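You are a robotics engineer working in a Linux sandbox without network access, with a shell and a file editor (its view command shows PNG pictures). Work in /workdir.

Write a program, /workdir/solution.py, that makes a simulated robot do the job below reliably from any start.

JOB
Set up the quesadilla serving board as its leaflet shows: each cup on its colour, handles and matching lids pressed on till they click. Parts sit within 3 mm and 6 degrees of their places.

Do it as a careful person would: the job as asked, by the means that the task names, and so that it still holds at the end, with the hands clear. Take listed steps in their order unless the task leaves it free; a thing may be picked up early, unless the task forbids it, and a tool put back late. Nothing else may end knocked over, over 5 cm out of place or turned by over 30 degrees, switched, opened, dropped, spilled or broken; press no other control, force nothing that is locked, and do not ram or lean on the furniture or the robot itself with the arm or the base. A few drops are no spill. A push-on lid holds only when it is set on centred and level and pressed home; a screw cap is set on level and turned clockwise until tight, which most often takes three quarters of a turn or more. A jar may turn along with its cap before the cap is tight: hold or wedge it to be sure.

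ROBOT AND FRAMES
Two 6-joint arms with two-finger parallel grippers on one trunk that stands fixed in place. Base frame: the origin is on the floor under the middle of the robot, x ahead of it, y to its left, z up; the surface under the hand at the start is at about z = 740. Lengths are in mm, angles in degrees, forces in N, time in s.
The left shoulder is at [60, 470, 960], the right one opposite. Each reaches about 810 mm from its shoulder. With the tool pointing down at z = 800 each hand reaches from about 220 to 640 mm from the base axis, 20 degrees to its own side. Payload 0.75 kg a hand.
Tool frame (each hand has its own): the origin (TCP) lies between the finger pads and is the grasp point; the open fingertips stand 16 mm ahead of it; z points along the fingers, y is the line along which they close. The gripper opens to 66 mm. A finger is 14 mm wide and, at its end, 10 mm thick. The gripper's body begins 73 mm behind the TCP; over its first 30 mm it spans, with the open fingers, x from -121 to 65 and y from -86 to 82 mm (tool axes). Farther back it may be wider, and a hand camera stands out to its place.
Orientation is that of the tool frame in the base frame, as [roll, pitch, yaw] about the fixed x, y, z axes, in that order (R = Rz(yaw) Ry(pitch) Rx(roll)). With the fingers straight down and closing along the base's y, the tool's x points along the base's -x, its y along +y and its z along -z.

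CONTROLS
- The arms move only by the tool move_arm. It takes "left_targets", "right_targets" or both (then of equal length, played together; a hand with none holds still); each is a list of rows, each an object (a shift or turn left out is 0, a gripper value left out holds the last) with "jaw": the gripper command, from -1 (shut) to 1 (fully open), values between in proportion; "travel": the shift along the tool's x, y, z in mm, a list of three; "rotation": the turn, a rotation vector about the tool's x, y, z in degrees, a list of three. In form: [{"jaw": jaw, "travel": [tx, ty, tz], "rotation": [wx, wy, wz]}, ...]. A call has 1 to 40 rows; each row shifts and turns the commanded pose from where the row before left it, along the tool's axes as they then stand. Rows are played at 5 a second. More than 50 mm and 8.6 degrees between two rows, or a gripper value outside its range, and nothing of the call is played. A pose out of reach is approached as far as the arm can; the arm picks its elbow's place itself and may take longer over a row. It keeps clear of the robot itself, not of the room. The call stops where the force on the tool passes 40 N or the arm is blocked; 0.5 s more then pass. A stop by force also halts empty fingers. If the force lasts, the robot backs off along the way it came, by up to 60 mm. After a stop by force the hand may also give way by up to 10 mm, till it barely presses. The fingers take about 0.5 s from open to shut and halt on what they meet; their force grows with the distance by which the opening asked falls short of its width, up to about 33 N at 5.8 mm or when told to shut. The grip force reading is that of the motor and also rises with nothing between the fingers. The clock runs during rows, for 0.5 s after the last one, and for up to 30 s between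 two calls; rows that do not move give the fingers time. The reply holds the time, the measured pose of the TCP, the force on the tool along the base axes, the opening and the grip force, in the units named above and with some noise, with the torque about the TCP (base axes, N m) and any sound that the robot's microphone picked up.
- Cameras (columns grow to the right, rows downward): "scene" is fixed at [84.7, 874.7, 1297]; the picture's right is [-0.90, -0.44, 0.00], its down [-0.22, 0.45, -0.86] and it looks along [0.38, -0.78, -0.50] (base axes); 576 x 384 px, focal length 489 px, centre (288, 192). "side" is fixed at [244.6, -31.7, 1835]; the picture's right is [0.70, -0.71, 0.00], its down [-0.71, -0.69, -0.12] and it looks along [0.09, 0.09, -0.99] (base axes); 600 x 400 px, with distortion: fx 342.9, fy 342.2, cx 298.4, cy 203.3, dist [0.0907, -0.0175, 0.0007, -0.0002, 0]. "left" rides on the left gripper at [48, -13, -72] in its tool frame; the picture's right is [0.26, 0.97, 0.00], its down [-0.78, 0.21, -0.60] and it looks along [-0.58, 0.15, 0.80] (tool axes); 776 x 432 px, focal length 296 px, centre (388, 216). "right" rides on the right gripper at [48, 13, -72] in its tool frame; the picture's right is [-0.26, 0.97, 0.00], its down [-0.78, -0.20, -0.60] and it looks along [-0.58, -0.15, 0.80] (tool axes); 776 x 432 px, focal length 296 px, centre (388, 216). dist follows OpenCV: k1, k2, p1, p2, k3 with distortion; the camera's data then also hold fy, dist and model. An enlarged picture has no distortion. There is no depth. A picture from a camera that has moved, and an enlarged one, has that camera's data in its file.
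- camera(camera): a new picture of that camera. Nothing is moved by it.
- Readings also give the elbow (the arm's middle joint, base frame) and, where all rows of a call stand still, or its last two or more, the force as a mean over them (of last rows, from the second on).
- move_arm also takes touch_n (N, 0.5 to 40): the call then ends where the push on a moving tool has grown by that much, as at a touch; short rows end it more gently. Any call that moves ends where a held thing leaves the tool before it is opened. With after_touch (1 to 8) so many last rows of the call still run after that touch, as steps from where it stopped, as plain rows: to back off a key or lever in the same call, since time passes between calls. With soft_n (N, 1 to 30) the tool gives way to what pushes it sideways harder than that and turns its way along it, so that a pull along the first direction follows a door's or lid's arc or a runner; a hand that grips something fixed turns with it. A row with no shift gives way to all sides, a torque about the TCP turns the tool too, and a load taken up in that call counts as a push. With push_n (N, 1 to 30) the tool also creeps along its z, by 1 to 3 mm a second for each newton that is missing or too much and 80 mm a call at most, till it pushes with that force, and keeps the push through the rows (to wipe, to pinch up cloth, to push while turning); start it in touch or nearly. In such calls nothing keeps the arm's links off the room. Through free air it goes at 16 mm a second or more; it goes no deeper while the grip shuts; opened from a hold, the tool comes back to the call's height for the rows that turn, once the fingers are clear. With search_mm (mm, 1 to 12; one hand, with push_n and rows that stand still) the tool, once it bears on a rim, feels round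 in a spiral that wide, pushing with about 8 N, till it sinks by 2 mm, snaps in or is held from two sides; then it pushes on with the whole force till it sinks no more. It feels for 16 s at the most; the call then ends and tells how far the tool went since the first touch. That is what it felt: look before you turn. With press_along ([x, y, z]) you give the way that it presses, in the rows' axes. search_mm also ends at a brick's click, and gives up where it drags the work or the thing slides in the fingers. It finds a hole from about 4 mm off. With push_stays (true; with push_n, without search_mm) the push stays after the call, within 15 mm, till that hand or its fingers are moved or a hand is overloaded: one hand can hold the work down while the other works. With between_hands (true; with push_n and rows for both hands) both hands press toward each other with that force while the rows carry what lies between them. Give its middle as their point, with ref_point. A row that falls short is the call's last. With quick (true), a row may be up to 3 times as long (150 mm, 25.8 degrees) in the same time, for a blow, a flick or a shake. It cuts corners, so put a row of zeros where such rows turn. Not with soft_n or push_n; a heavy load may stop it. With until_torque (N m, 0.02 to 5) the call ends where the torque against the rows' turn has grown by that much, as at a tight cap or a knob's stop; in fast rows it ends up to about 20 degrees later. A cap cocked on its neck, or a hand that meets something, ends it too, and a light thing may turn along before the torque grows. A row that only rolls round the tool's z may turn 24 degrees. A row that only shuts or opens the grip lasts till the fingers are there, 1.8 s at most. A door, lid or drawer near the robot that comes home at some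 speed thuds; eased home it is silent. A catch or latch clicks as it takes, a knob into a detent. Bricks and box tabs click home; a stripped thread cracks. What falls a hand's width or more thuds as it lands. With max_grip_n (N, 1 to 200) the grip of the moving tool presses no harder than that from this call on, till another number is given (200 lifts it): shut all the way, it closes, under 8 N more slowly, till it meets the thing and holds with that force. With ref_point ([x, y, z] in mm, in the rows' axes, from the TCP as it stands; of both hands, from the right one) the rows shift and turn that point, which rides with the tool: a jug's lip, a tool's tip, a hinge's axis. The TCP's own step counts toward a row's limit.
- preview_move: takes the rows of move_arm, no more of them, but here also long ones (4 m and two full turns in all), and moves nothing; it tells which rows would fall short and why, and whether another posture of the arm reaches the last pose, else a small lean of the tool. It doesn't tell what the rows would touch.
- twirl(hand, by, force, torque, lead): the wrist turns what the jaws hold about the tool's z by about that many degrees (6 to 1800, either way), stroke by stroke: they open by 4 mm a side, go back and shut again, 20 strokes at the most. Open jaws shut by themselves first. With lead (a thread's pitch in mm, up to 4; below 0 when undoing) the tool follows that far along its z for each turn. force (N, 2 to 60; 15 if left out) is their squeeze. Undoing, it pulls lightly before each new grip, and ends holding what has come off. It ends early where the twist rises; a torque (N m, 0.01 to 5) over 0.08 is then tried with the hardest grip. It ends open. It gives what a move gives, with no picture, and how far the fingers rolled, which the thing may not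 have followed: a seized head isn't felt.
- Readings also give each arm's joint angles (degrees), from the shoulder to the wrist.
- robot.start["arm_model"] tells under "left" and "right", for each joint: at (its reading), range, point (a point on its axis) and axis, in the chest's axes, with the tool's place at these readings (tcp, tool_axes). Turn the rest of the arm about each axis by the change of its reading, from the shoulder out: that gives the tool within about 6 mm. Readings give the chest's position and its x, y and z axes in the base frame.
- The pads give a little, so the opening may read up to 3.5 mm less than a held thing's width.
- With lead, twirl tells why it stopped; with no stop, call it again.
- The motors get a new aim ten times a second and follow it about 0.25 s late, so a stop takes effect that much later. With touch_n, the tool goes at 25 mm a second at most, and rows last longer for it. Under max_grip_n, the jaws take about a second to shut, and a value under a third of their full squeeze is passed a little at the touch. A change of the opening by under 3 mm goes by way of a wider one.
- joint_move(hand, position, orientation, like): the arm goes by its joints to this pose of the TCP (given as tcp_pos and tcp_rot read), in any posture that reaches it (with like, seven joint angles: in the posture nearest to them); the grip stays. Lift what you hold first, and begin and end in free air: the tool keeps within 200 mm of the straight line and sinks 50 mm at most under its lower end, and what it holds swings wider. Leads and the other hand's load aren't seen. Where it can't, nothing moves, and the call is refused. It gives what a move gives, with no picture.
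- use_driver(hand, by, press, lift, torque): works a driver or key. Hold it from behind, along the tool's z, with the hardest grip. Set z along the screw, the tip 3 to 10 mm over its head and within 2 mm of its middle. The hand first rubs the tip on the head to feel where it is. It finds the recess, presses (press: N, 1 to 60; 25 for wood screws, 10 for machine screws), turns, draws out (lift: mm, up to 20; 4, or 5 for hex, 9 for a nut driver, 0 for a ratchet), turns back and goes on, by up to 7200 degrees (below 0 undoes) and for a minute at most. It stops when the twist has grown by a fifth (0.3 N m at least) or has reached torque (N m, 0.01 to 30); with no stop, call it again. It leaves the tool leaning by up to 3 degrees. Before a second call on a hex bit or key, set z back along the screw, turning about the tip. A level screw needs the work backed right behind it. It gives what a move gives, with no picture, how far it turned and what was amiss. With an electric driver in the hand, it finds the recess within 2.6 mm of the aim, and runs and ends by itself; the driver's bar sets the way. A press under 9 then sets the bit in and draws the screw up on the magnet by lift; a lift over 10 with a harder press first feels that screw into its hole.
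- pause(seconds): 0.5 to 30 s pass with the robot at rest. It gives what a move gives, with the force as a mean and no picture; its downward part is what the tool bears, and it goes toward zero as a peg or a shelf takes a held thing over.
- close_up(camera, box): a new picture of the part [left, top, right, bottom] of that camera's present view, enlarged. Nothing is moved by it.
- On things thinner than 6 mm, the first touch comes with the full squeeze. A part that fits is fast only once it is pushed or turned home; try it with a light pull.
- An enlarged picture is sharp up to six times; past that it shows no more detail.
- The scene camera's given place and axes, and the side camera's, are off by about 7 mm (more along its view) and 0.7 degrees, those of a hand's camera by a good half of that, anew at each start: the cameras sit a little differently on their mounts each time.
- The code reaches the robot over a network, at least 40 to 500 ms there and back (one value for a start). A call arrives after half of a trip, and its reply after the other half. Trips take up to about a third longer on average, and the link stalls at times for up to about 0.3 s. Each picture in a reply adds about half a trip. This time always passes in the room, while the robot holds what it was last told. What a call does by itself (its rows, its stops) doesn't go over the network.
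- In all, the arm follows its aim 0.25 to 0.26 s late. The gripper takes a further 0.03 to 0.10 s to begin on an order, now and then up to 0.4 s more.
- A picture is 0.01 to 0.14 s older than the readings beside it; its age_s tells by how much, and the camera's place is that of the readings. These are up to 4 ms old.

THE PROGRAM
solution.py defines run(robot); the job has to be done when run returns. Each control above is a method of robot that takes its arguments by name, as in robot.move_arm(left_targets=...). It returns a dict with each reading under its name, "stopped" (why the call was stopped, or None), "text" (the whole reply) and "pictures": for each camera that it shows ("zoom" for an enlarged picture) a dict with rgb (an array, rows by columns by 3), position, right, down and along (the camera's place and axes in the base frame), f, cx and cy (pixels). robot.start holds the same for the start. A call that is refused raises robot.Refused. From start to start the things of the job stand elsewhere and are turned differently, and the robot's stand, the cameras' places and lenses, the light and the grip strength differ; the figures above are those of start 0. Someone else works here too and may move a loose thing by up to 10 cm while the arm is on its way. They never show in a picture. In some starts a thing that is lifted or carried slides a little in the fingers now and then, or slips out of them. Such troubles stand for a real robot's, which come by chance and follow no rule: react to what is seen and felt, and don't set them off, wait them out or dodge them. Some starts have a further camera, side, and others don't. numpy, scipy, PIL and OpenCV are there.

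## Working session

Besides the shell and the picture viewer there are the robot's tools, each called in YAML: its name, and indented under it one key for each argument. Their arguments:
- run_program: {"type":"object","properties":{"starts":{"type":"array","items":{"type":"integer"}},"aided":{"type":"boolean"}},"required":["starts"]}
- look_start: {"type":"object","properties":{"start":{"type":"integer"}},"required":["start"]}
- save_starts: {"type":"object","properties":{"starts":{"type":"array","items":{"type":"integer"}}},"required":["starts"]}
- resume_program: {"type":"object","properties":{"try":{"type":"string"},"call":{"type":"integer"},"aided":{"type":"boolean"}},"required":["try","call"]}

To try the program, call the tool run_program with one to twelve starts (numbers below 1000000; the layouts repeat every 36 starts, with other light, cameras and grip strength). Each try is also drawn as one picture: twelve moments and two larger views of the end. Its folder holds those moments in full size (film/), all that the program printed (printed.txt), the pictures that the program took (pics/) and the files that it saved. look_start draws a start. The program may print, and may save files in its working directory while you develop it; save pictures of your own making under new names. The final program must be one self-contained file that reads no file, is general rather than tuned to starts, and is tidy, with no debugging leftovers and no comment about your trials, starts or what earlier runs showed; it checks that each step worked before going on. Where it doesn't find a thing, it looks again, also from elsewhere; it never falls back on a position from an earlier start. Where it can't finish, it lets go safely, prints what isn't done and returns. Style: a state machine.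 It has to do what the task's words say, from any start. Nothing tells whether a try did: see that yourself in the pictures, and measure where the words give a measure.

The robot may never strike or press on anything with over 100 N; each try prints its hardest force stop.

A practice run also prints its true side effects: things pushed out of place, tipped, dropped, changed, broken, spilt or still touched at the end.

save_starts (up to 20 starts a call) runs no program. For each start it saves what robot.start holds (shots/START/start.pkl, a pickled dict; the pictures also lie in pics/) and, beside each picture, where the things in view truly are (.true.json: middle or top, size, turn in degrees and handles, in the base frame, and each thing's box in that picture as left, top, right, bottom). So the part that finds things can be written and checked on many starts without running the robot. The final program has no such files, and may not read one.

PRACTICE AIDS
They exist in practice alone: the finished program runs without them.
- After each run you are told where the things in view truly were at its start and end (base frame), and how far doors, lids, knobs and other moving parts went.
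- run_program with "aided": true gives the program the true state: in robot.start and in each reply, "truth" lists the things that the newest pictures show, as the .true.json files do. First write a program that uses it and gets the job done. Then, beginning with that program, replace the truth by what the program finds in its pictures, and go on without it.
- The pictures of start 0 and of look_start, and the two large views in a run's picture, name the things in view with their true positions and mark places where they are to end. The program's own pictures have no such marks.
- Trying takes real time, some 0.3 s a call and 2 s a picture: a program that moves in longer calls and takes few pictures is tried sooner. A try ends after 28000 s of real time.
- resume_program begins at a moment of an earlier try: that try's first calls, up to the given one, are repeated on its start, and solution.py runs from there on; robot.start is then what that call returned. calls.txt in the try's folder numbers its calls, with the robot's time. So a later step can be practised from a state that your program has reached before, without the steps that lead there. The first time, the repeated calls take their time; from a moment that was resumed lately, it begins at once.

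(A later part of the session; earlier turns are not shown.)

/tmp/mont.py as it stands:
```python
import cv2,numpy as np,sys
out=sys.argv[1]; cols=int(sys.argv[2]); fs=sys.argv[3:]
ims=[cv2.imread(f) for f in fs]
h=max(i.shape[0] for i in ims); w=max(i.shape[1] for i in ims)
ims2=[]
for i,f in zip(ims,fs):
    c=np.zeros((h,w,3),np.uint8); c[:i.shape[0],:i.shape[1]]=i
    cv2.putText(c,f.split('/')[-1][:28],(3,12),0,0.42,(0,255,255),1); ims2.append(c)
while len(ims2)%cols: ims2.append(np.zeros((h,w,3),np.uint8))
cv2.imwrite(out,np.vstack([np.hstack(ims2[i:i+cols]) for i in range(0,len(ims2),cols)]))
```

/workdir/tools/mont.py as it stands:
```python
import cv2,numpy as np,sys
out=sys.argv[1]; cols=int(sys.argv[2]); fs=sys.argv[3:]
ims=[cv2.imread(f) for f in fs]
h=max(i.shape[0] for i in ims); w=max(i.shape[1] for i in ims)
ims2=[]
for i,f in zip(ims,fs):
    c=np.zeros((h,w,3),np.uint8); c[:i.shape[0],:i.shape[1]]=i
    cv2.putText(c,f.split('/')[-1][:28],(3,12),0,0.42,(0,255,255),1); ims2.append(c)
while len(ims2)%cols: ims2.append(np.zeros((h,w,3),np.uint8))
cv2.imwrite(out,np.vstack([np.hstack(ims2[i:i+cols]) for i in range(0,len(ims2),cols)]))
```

View /tmp/m.png

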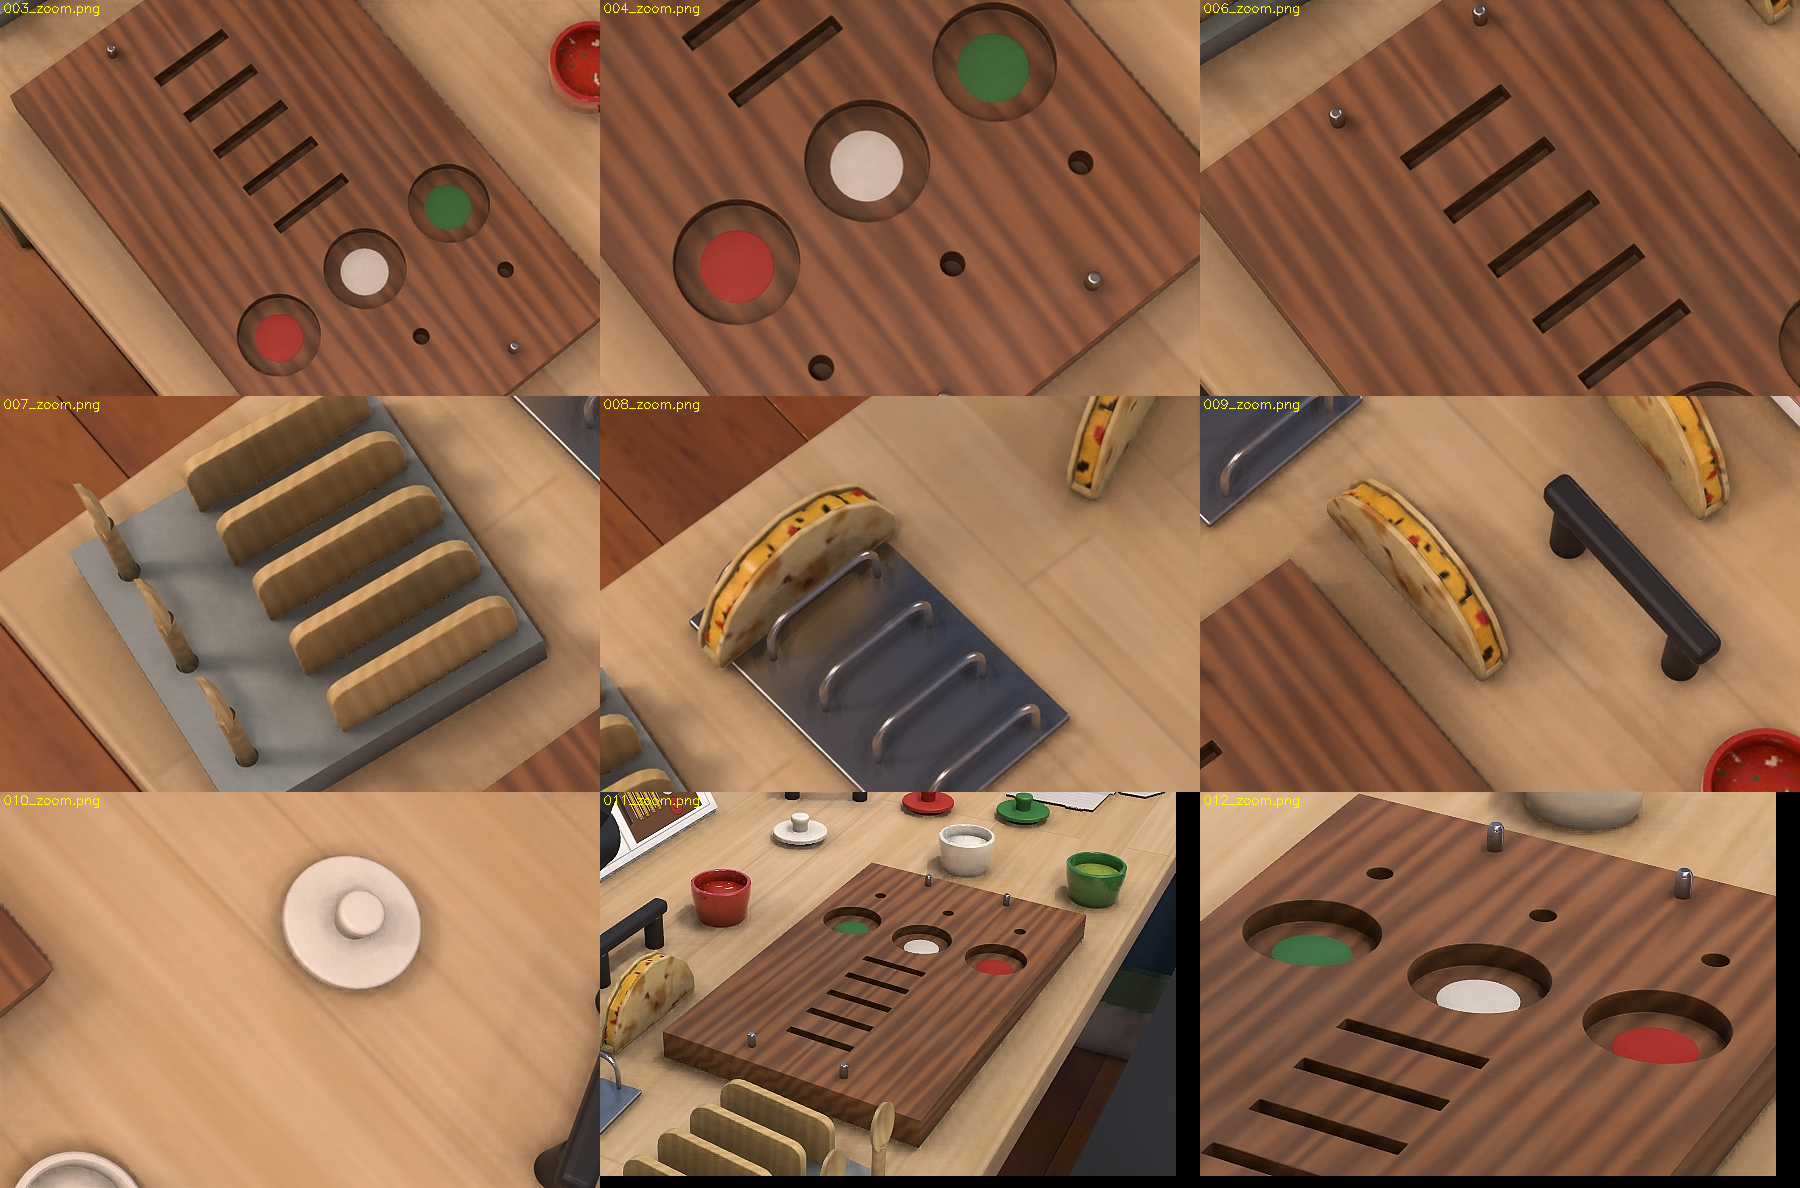

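View /tmp/m2.png

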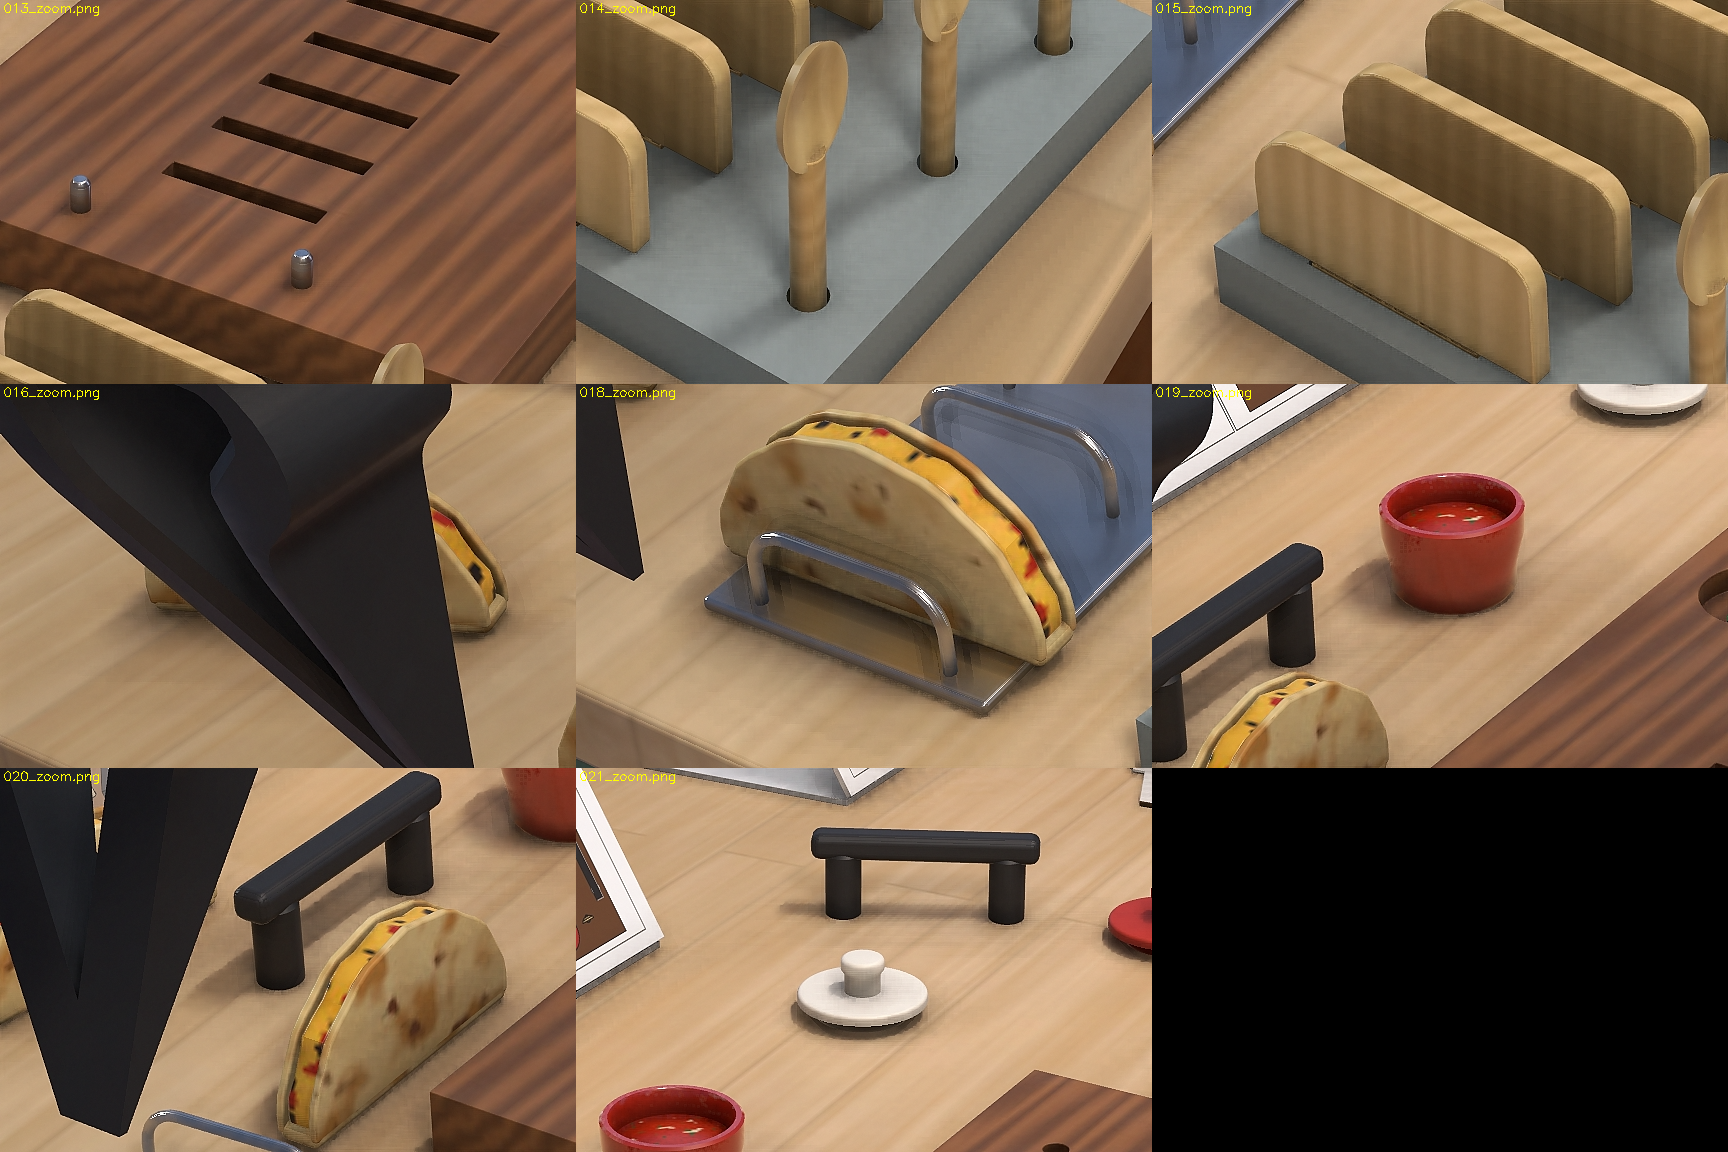

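```bash
cd /workdir; mkdir -p dev; cat > /tmp/a.py <<'E'
import pickle,numpy as np,cv2
L=pickle.load(open('runs/004_start4/zooms.pkl','rb'))
def rect(p,z,c,yaw,W,H,s):
    a=np.radians(yaw); u=np.array([np.cos(a),np.sin(a),0]); v=np.array([-np.sin(a),np.cos(a),0])
    gx,gy=np.meshgrid((np.arange(W*s)-W*s/2)/s,-(np.arange(H*s)-H*s/2)/s)
    X=np.array([c[0],c[1],z])+gx[...,None]*u+gy[...,None]*v-p['position']
    Z=X@p['along']; U=p['cx']+p['f']*(X@p['right'])/Z-0.5; V=p['cy']+p['f']*(X@p['down'])/Z-.5
    return cv2.remap(p['rgb'],U.astype('f4'),V.astype('f4'),cv2.INTER_CUBIC)
o=None
for i in (0,1,2):
    r=rect(L[i],764,(386,115),-92,380,260,4)
    o=r if o is None else np.where(cv2.erode(r.max(2),np.ones((5,5)))[...,None]>0,r,o)
for k in range(-180,181,20):
    cv2.line(o,(760+4*k,0),(760+4*k,1040),(0,255,255),1); cv2.putText(o,str(k),(762+4*k,12),0,.4,(255,255,255))
for k in range(-120,121,20):
    cv2.line(o,(0,520-4*k),(1520,520-4*k),(0,255,255),1); cv2.putText(o,str(k),(2,518-4*k),0,.4,(255,255,255))
cv2.imwrite('/tmp/m.png',o[...,::-1])
E
python3 /tmp/a.py
```

```text
(no output)
```

View /tmp/m.png

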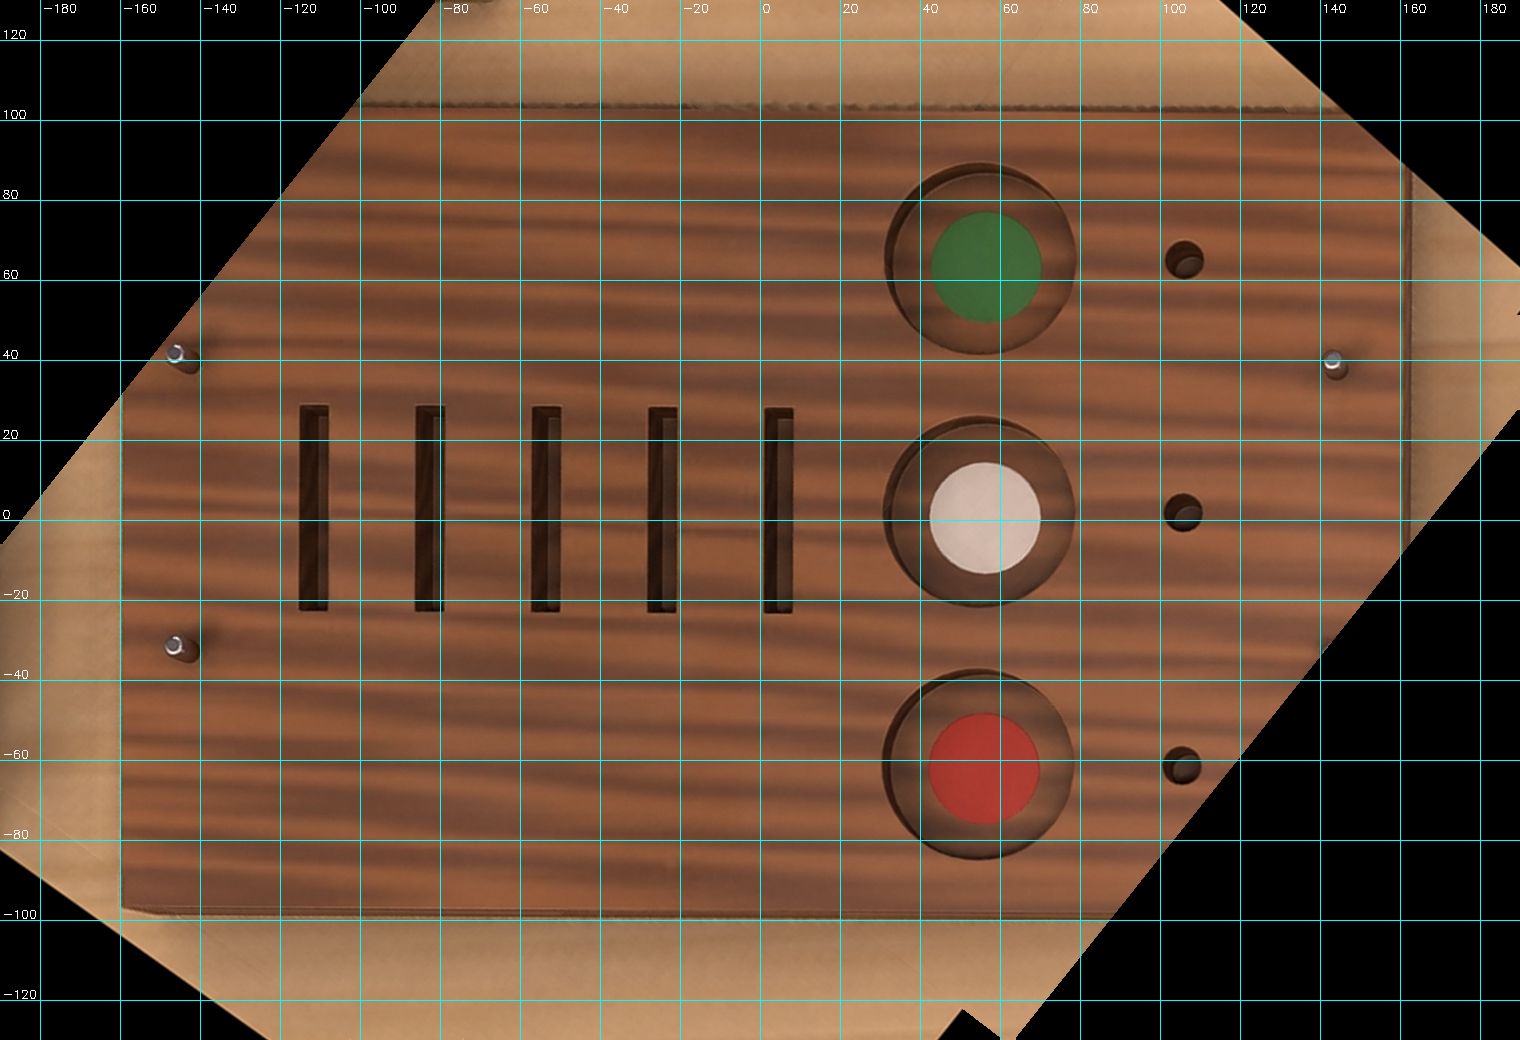

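```bash
cd /workdir; cat > dev/base.py <<'E'
import numpy as np, cv2, pickle
from scipy.spatial.transform import Rotation as Rot
def rot(v): return Rot.from_rotvec(np.radians(v)).as_matrix()
def rotvec(R): return np.degrees(Rot.from_matrix(R).as_rotvec())
def Rx(a): return rot([a,0,0])
def Ry(a): return rot([0,a,0])
def Rz(a): return rot([0,0,a])
def pose(R=np.eye(3),p=(0,0,0)):
    T=np.eye(4);T[:3,:3]=R;T[:3,3]=p;return T
def inv(T): return pose(T[:3,:3].T,-T[:3,:3].T@T[:3,3])
DOWN=np.diag([-1.,1,-1])
SH={'left':np.array([60,470,960.]),'right':np.array([60,-470,960.])}
L1,L2,L3=305.85,300.,199.7
def fk(hand,q):
    "q: waist, upper arm pitch (down +), elbow, forearm roll, wrist pitch, wrist roll"
    R=Rz(q[0])@Ry(q[1]); p=SH[hand]+R[:,0]*L1
    R=R@Ry(q[2]); p=p+R[:,0]*L2
    R=R@Rx(q[3])@Ry(q[4])@Rx(q[5]); p=p+R[:,0]*L3
    return pose(R@Ry(90),p)
def ik(hand,T):
    w=T[:3,3]-T[:3,2]*L3-SH[hand]; d=np.linalg.norm(w); r=np.hypot(w[0],w[1])
    c=np.clip((d*d-L1*L1-L2*L2)/(2*L1*L2),-1,1); e=np.arccos(c)
    s=-np.arctan2(w[2],r)-np.arctan2(L2*np.sin(e),L1+L2*c)
    q=np.degrees([np.arctan2(w[1],w[0]),s,e])
    M=(Rz(q[0])@Ry(q[1]+q[2])).T@T[:3,:3]@Ry(-90)
    b=np.degrees(np.arccos(np.clip(M[0,0],-1,1)))
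    a=np.degrees(np.arctan2(M[1,0],-M[2,0])); c=np.degrees(np.arctan2(M[0,1],M[0,2]))
    return np.r_[q,a,b,c],d
def read_pose(r,hand): return pose(Rot.from_euler('xyz',r[hand+'_tcp_rot'],degrees=True).as_matrix(),r[hand+'_tcp_pos'])
def cam_pose(p):
    R=np.array([p['right'],p['down'],p['along']]).T; U,_,V=np.linalg.svd(R); return pose(U@V,p['position'])
class Arm:
    def __init__(s,robot,hand):
        s.robot,s.hand=robot,hand; s.r=robot.start; s.cmd=read_pose(s.r,hand); s.log=[]
    def rows(s,T,mm=40,deg=8):
        D=inv(s.cmd)@T; w=rotvec(D[:3,:3]); n=int(max(1,np.ceil(np.linalg.norm(D[:3,3])/mm),np.ceil(np.linalg.norm(w)/deg)))
        out=[{'travel':list(rot(w*i/n).T@D[:3,3]/n),'rotation':list(w/n)} for i in range(n)]
        s.cmd=T.copy(); return out
    def play(s,rows,**k):
        for i in range(0,len(rows),40):
            s.r=s.robot.move_arm(**{s.hand+'_targets':rows[i:i+40]},**k)
            if s.r['stopped']: print('STOP',s.r['stopped'])
        s.log.append((s.cmd.copy(),{k:v for k,v in s.r.items() if k.startswith(s.hand) or k in('time_s','stopped')}))
        return s.r
    def go(s,T,rest=3,**k): return s.play(s.rows(T,**k)+[{'travel':[0,0,0]}]*rest)
E
cat > /tmp/a.py <<'E'
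import sys; sys.path.insert(0,'dev')
from base import *
np.set_printoptions(suppress=True,precision=2,linewidth=200)
for i in range(4):
    s=pickle.load(open(f'shots/{i}/start.pkl','rb'))
    for h in SH:
        T=read_pose(s,h); q,d=ik(h,T); print(h,q,s['arm_model'][h]['at'],np.abs(fk(h,q)-T).max().round(4))
M={h:[] for h in SH}
for i in range(20):
    s=pickle.load(open(f'shots/{i}/start.pkl','rb'))
    for h in SH:
        m=s['arm_model'][h]; T=pose(np.array(m['tool_axes']).T,np.array(m['tcp'])+[0,0,960])
        M[h].append(inv(T)@cam_pose(s['pictures'][h]))
np.set_printoptions(precision=4)
for h in SH: print(np.mean(M[h],0),np.std(M[h],0).max(0), rotvec(np.mean(M[h],0)[:3,:3]))
E
python3 /tmp/a.py
cat > solution.py <<'E'
import sys; sys.path.insert(0,'/workdir/dev')
from base import *
def run(robot):
    B=[t for t in robot.start['truth'] if 'board' in t['name']][0]
    c=np.array(B['centre']); rng=np.random.default_rng(1); data=[]
    A={h:Arm(robot,h) for h in SH}
    for h,sg in (('left',1),('right',-1)):
        A[h].go(pose(DOWN,[330,sg*430,1030]))
    for h,sg in (('left',1),('right',-1)):
        a=A[h]; n=0
        while n<32:
            yaw=rng.choice([0,0,0,-30,30,-60,60,90,-90,sg*-130,sg*130]); tilt=rng.choice([0,0,10,20,30,40])
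            tgt=c+[rng.uniform(-30,30),rng.uniform(-70,70),7]
            az=np.arctan2(*(c-SH[h])[1::-1])+rng.uniform(-.8,.8)
            R=rot(tilt*np.array([np.sin(az),-np.cos(az),0]))@Rz(yaw)@DOWN
            dist=rng.uniform(190,300)
            look=R@np.array([-.36,sg*.08,.93])
            if look[2]>-.6: continue
            p=tgt-look*dist-R@np.array([48,-13*sg,-72])
            T=pose(R,p); q,d=ik(h,T)
            if d>595 or p[2]<860 or abs(q[5])>165 or q[4]<25 or q[4]>115: continue
            if min((T@np.array([x,y,-73,1]))[2] for x in(-121,65) for y in (-86,86))<860: continue
            q0=ik(h,a.cmd)[0]
            up=a.cmd.copy(); up[2,3]+=15
            rows=[]
            for t in np.linspace(0,1,7)[1:]:
                Ti=fk(h,q0+(q-q0)*t); Ti[2,3]+=30*np.sin(np.pi*t)*(ik(h,Ti)[1]<580); rows+=a.rows(Ti)
            r=a.play(rows+[{'travel':[0,0,0]}]*6)
            pic=robot.camera(camera=h)['pictures'][h]
            data.append(dict(hand=h,cmd=a.cmd.copy(),r=a.log[-1][1],pic=pic)); n+=1
        q0=ik(h,a.cmd)[0]; q=ik(h,pose(DOWN,[330,sg*430,1030]))[0]
        a.play(sum([a.rows(fk(h,q0+(q-q0)*t)) for t in np.linspace(0,1,7)[1:]],[]))
    pickle.dump(dict(B=B,data=data),open('cal.pkl','wb'))
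E
```

```text
left [-24.53 -71.23  77.48   0.16  84.37 -24.45] [24.5, 7.55, 0.0, 88.69, -0.09, 84.44, 24.4] 0.0
right [ 54.08 -51.71  50.94  -0.01  91.63  53.98] [54.08, 27.11, 0.0, 62.13, 0.02, 91.64, 53.89] 0.0
left [-51.9  -61.91  65.7    0.06  86.93 -51.9 ] [51.87, 16.94, 0.0, 76.81, -0.01, 87.03, 51.8] 0.0
right [ 59.71 -69.15  61.24   0.04  98.63  59.71] [59.72, 9.64, 0.0, 72.44, 0.05, 98.67, 59.67] 0.0
left [-60.5  -60.67  49.46  -0.05 101.93 -60.41] [60.49, 18.15, 0.0, 60.6, 0.08, 101.98, 60.39] 0.0
right [ 51.66 -63.31  58.78  -0.14  95.19  51.54] [51.63, 15.5, 0.0, 69.98, -0.1, 95.26, 51.53] 0.0
left [-53.96 -52.04  51.81   0.03  90.96 -53.86] [53.96, 26.77, 0.0, 62.93, -0.01, 91.07, 53.85] 0.0
right [ 39.38 -76.56  83.85  -0.18  83.12  39.3 ] [39.36, 2.24, 0.0, 95.03, -0.15, 83.17, 39.24] 0.0
[[  0.2561  -0.7757  -0.5768  48.2248]
 [  0.9667   0.2053   0.153  -12.8105]
 [ -0.0003  -0.5967   0.8024 -72.748 ]
 [  0.       0.       0.       1.    ]] [0.0009 0.0008 0.0009 0.2481] [-31.1695 -23.9682  72.4358]
[[ -0.2559  -0.7758  -0.5768  48.2054]
 [  0.9667  -0.2055  -0.1525  12.7962]
 [ -0.0002  -0.5966   0.8025 -72.6162]
 [  0.       0.       0.       1.    ]] [0.0009 0.0008 0.0009 0.4582] [-25.6913 -33.3505 100.796 ]
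```

run_program:
  starts: [4,6,14]
  aided: true

```text
start 4: the program ran to its end; ended at 360 s after 133 calls; force stops 0; side effects: none; picture: runs/005_start4/film.png
truly, at the start (base frame, mm): serving board middle [386.0, 115.0, 757.0], turned -92.0 degrees; divider middle [382.0, 452.0, 769.0], turned -97.0 degrees; divider middle [378.0, 423.0, 769.0], turned -97.0 degrees; divider middle [375.0, 393.0, 769.0], turned -97.0 degrees; divider middle [371.0, 363.0, 769.0], turned -97.0 degrees; divider middle [367.0, 333.0, 769.0], turned -97.0 degrees; dip spoon middle [302.0, 453.0, 786.0], turned -97.0 degrees; dip spoon middle [295.0, 403.0, 786.0], turned -97.0 degrees; dip spoon middle [289.0, 353.0, 786.0], turned -97.0 degrees; toasted quesadilla middle [523.0, 439.0, 770.0], turned -88.0 degrees; toasted quesadilla middle [696.0, 416.0, 766.0], turned 111.0 degrees; toasted quesadilla middle [531.0, 234.0, 766.0], turned 179.0 degrees; toasted quesadilla middle [656.0, 228.0, 766.0], turned -7.0 degrees; salsa cup middle [569.0, 66.0, 757.0], turned 132.0 degrees; sour cream cup middle [418.0, -124.0, 757.0], turned 50.0 degrees; guacamole cup middle [295.0, -120.0, 757.0], turned 125.0 degrees
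truly, at the end (base frame, mm): serving board middle [386.0, 115.0, 757.0], turned -92.0 degrees; divider middle [382.0, 452.0, 769.0], turned -97.0 degrees; divider middle [378.0, 423.0, 769.0], turned -97.0 degrees; divider middle [375.0, 393.0, 769.0], turned -97.0 degrees; divider middle [371.0, 363.0, 769.0], turned -97.0 degrees; divider middle [367.0, 333.0, 769.0], turned -97.0 degrees; dip spoon middle [302.0, 453.0, 786.0], turned -97.0 degrees; dip spoon middle [295.0, 403.0, 786.0], turned -97.0 degrees; dip spoon middle [289.0, 353.0, 786.0], turned -97.0 degrees; toasted quesadilla middle [523.0, 439.0, 770.0], turned -88.0 degrees; toasted quesadilla middle [696.0, 416.0, 766.0], turned 111.0 degrees; toasted quesadilla middle [531.0, 234.0, 766.0], turned 179.0 degrees; toasted quesadilla middle [656.0, 228.0, 766.0], turned -7.0 degrees; salsa cup middle [569.0, 66.0, 757.0], turned 132.0 degrees; sour cream cup middle [418.0, -124.0, 757.0], turned 50.0 degrees; guacamole cup middle [295.0, -120.0, 757.0], turned 125.0 degrees

start 6: the program ran to its end; ended at 318 s after 132 calls; force stops 0; side effects: none; picture: runs/005_start6/film.png
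truly, at the start (base frame, mm): serving board middle [412.0, 18.0, 757.0], turned -92.0 degrees; divider middle [380.0, 356.0, 769.0], turned -89.0 degrees; divider middle [380.0, 326.0, 769.0], turned -89.0 degrees; divider middle [380.0, 296.0, 769.0], turned -89.0 degrees; divider middle [381.0, 266.0, 769.0], turned -89.0 degrees; divider middle [381.0, 236.0, 769.0], turned -89.0 degrees; dip spoon middle [300.0, 345.0, 786.0], turned -89.0 degrees; dip spoon middle [300.0, 295.0, 786.0], turned -89.0 degrees; dip spoon middle [301.0, 245.0, 786.0], turned -89.0 degrees; toasted quesadilla middle [648.0, 121.0, 766.0], turned -149.0 degrees; toasted quesadilla middle [645.0, 284.0, 770.0], turned -92.0 degrees; toasted quesadilla middle [491.0, 287.0, 766.0], turned 173.0 degrees; toasted quesadilla middle [563.0, -66.0, 766.0], turned 153.0 degrees; salsa cup middle [483.0, -227.0, 757.0], turned 77.0 degrees; sour cream cup middle [298.0, -335.0, 757.0], turned -52.0 degrees; guacamole cup middle [311.0, -206.0, 757.0], turned -152.0 degrees
truly, at the end (base frame, mm): serving board middle [412.0, 18.0, 757.0], turned -92.0 degrees; divider middle [380.0, 356.0, 769.0], turned -89.0 degrees; divider middle [380.0, 326.0, 769.0], turned -89.0 degrees; divider middle [380.0, 296.0, 769.0], turned -89.0 degrees; divider middle [381.0, 266.0, 769.0], turned -89.0 degrees; divider middle [381.0, 236.0, 769.0], turned -89.0 degrees; dip spoon middle [300.0, 345.0, 786.0], turned -89.0 degrees; dip spoon middle [300.0, 295.0, 786.0], turned -89.0 degrees; dip spoon middle [301.0, 245.0, 786.0], turned -89.0 degrees; toasted quesadilla middle [648.0, 121.0, 766.0], turned -149.0 degrees; toasted quesadilla middle [645.0, 284.0, 770.0], turned -92.0 degrees;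 toasted quesadilla middle [491.0, 287.0, 766.0], turned 173.0 degrees; toasted quesadilla middle [563.0, -66.0, 766.0], turned 153.0 degrees; salsa cup middle [483.0, -227.0, 757.0], turned 77.0 degrees; sour cream cup middle [298.0, -335.0, 757.0], turned -52.0 degrees; guacamole cup middle [311.0, -206.0, 757.0], turned -152.0 degrees

start 14: the program ran to its end; ended at 315 s after 132 calls; force stops 0; side effects: none; picture: runs/005_start14/film.png
truly, at the start (base frame, mm): serving board middle [396.0, 14.0, 757.0], turned 94.0 degrees; divider middle [373.0, 337.0, 769.0], turned -86.0 degrees; divider middle [375.0, 307.0, 769.0], turned -86.0 degrees; divider middle [377.0, 277.0, 769.0], turned -86.0 degrees; divider middle [379.0, 247.0, 769.0], turned -86.0 degrees; divider middle [382.0, 217.0, 769.0], turned -86.0 degrees; dip spoon middle [294.0, 321.0, 786.0], turned -86.0 degrees; dip spoon middle [297.0, 271.0, 786.0], turned -86.0 degrees; dip spoon middle [301.0, 221.0, 786.0], turned -86.0 degrees; toasted quesadilla middle [581.0, 306.0, 770.0], turned -86.0 degrees; toasted quesadilla middle [584.0, 273.0, 770.0], turned -86.0 degrees; toasted quesadilla middle [518.0, 373.0, 766.0], turned -78.0 degrees; toasted quesadilla middle [589.0, 205.0, 770.0], turned -86.0 degrees; salsa cup middle [406.0, -203.0, 757.0], turned 82.0 degrees; sour cream cup middle [526.0, -267.0, 757.0], turned 162.0 degrees; guacamole cup middle [316.0, -218.0, 757.0], turned 101.0 degrees
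truly, at the end (base frame, mm): serving board middle [396.0, 14.0, 757.0], turned 94.0 degrees; divider middle [373.0, 337.0, 769.0], turned -86.0 degrees; divider middle [375.0, 307.0, 769.0], turned -86.0 degrees; divider middle [377.0, 277.0, 769.0], turned -86.0 degrees; divider middle [379.0, 247.0, 769.0], turned -86.0 degrees; divider middle [382.0, 217.0, 769.0], turned -86.0 degrees; dip spoon middle [294.0, 321.0, 786.0], turned -86.0 degrees; dip spoon middle [297.0, 271.0, 786.0], turned -86.0 degrees; dip spoon middle [301.0, 221.0, 786.0], turned -86.0 degrees; toasted quesadilla middle [581.0, 306.0, 770.0], turned -86.0 degrees; toasted quesadilla middle [584.0, 273.0, 770.0], turned -86.0 degrees; toasted quesadilla middle [518.0, 373.0, 766.0], turned -78.0 degrees; toasted quesadilla middle [589.0, 205.0, 770.0], turned -86.0 degrees; salsa cup middle [406.0, -203.0, 757.0], turned 82.0 degrees; sour cream cup middle [526.0, -267.0, 757.0], turned 162.0 degrees; guacamole cup middle [316.0, -218.0, 757.0], turned 101.0 degrees
```

```bash
cd /workdir; ls runs; d=$(ls -d runs/* | tail -1); python3 tools/mont.py /tmp/m.png 4 $(ls $d/pics/*left.png | head -9 | tail -8) $(ls $d/pics/*right.png | head -9 | tail -8); python3 -c "
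import cv2;i=cv2.imread('/tmp/m.png');cv2.imwrite('/tmp/m.png',cv2.resize(i,None,fx=.55,fy=.55,interpolation=cv2.INTER_AREA))"
```

```text
002_start4
003_start4
004_start4
005_start14
005_start4
005_start6
```

View /tmp/m.png

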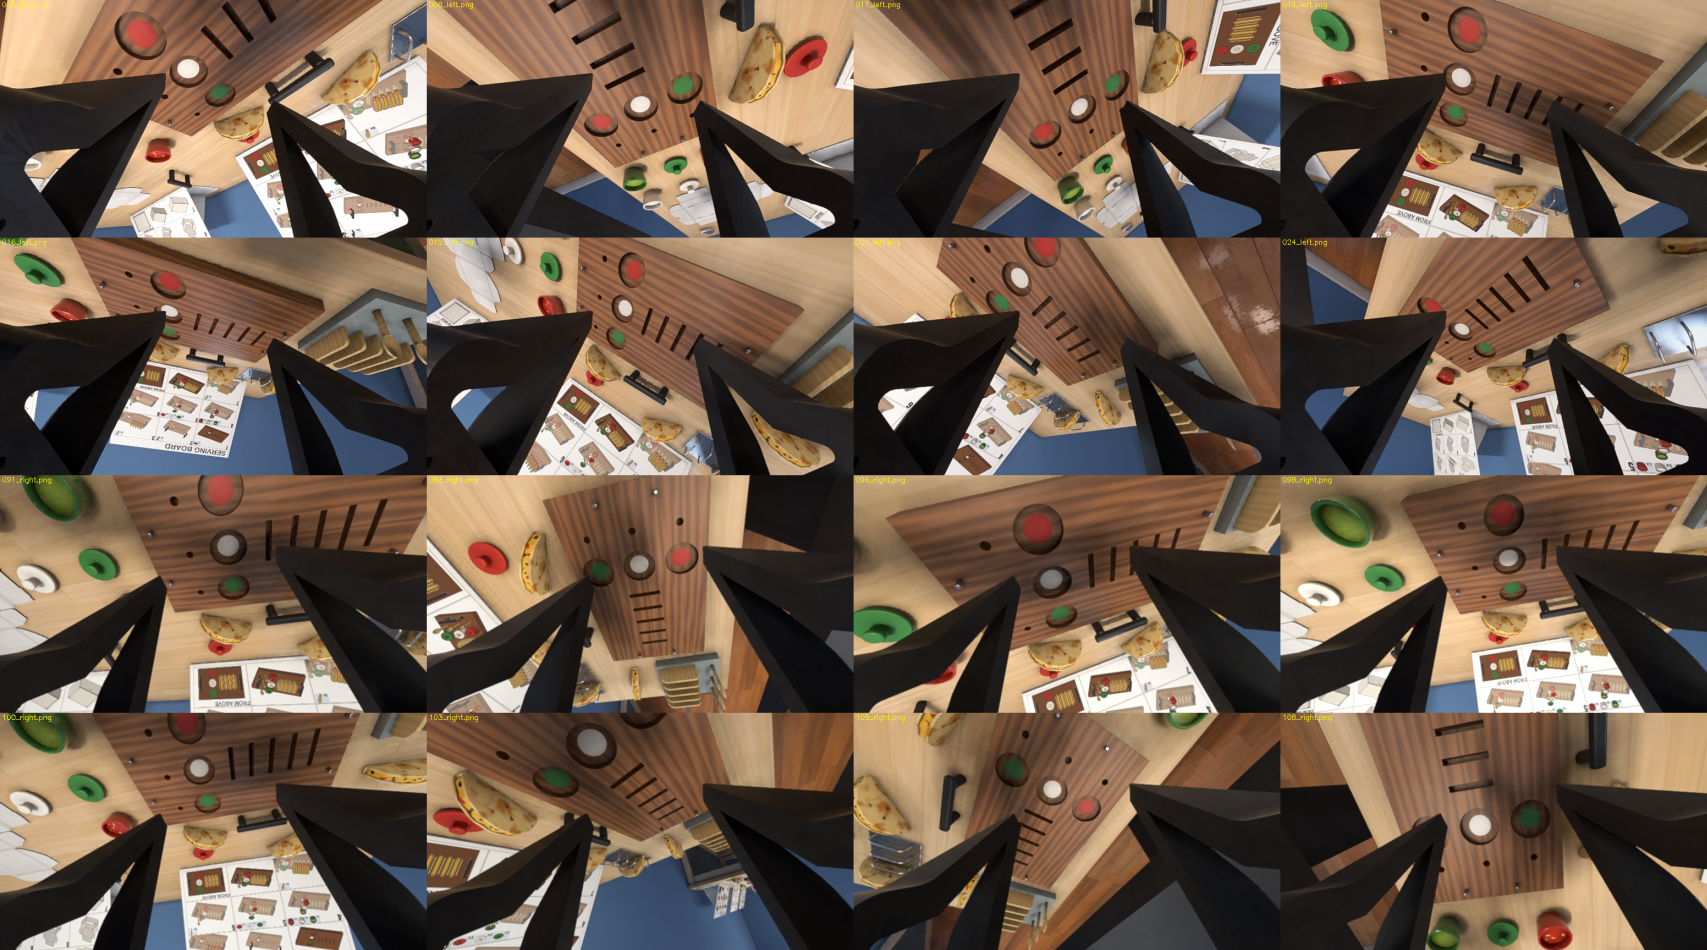

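```bash
cd /workdir; cat > /tmp/b.py <<'E'
import cv2,numpy as np
ims=[cv2.resize(cv2.imread(f'shots/{i}/pics/000_{"left" if i%2 else "right"}.png'),None,fx=.55,fy=.55,interpolation=cv2.INTER_AREA) for i in range(20)]
cv2.imwrite('/tmp/m.png',np.vstack([np.hstack(ims[i*4:i*4+4]) for i in range(5)]))
E
python3 /tmp/b.py
```

```text
(no output)
```

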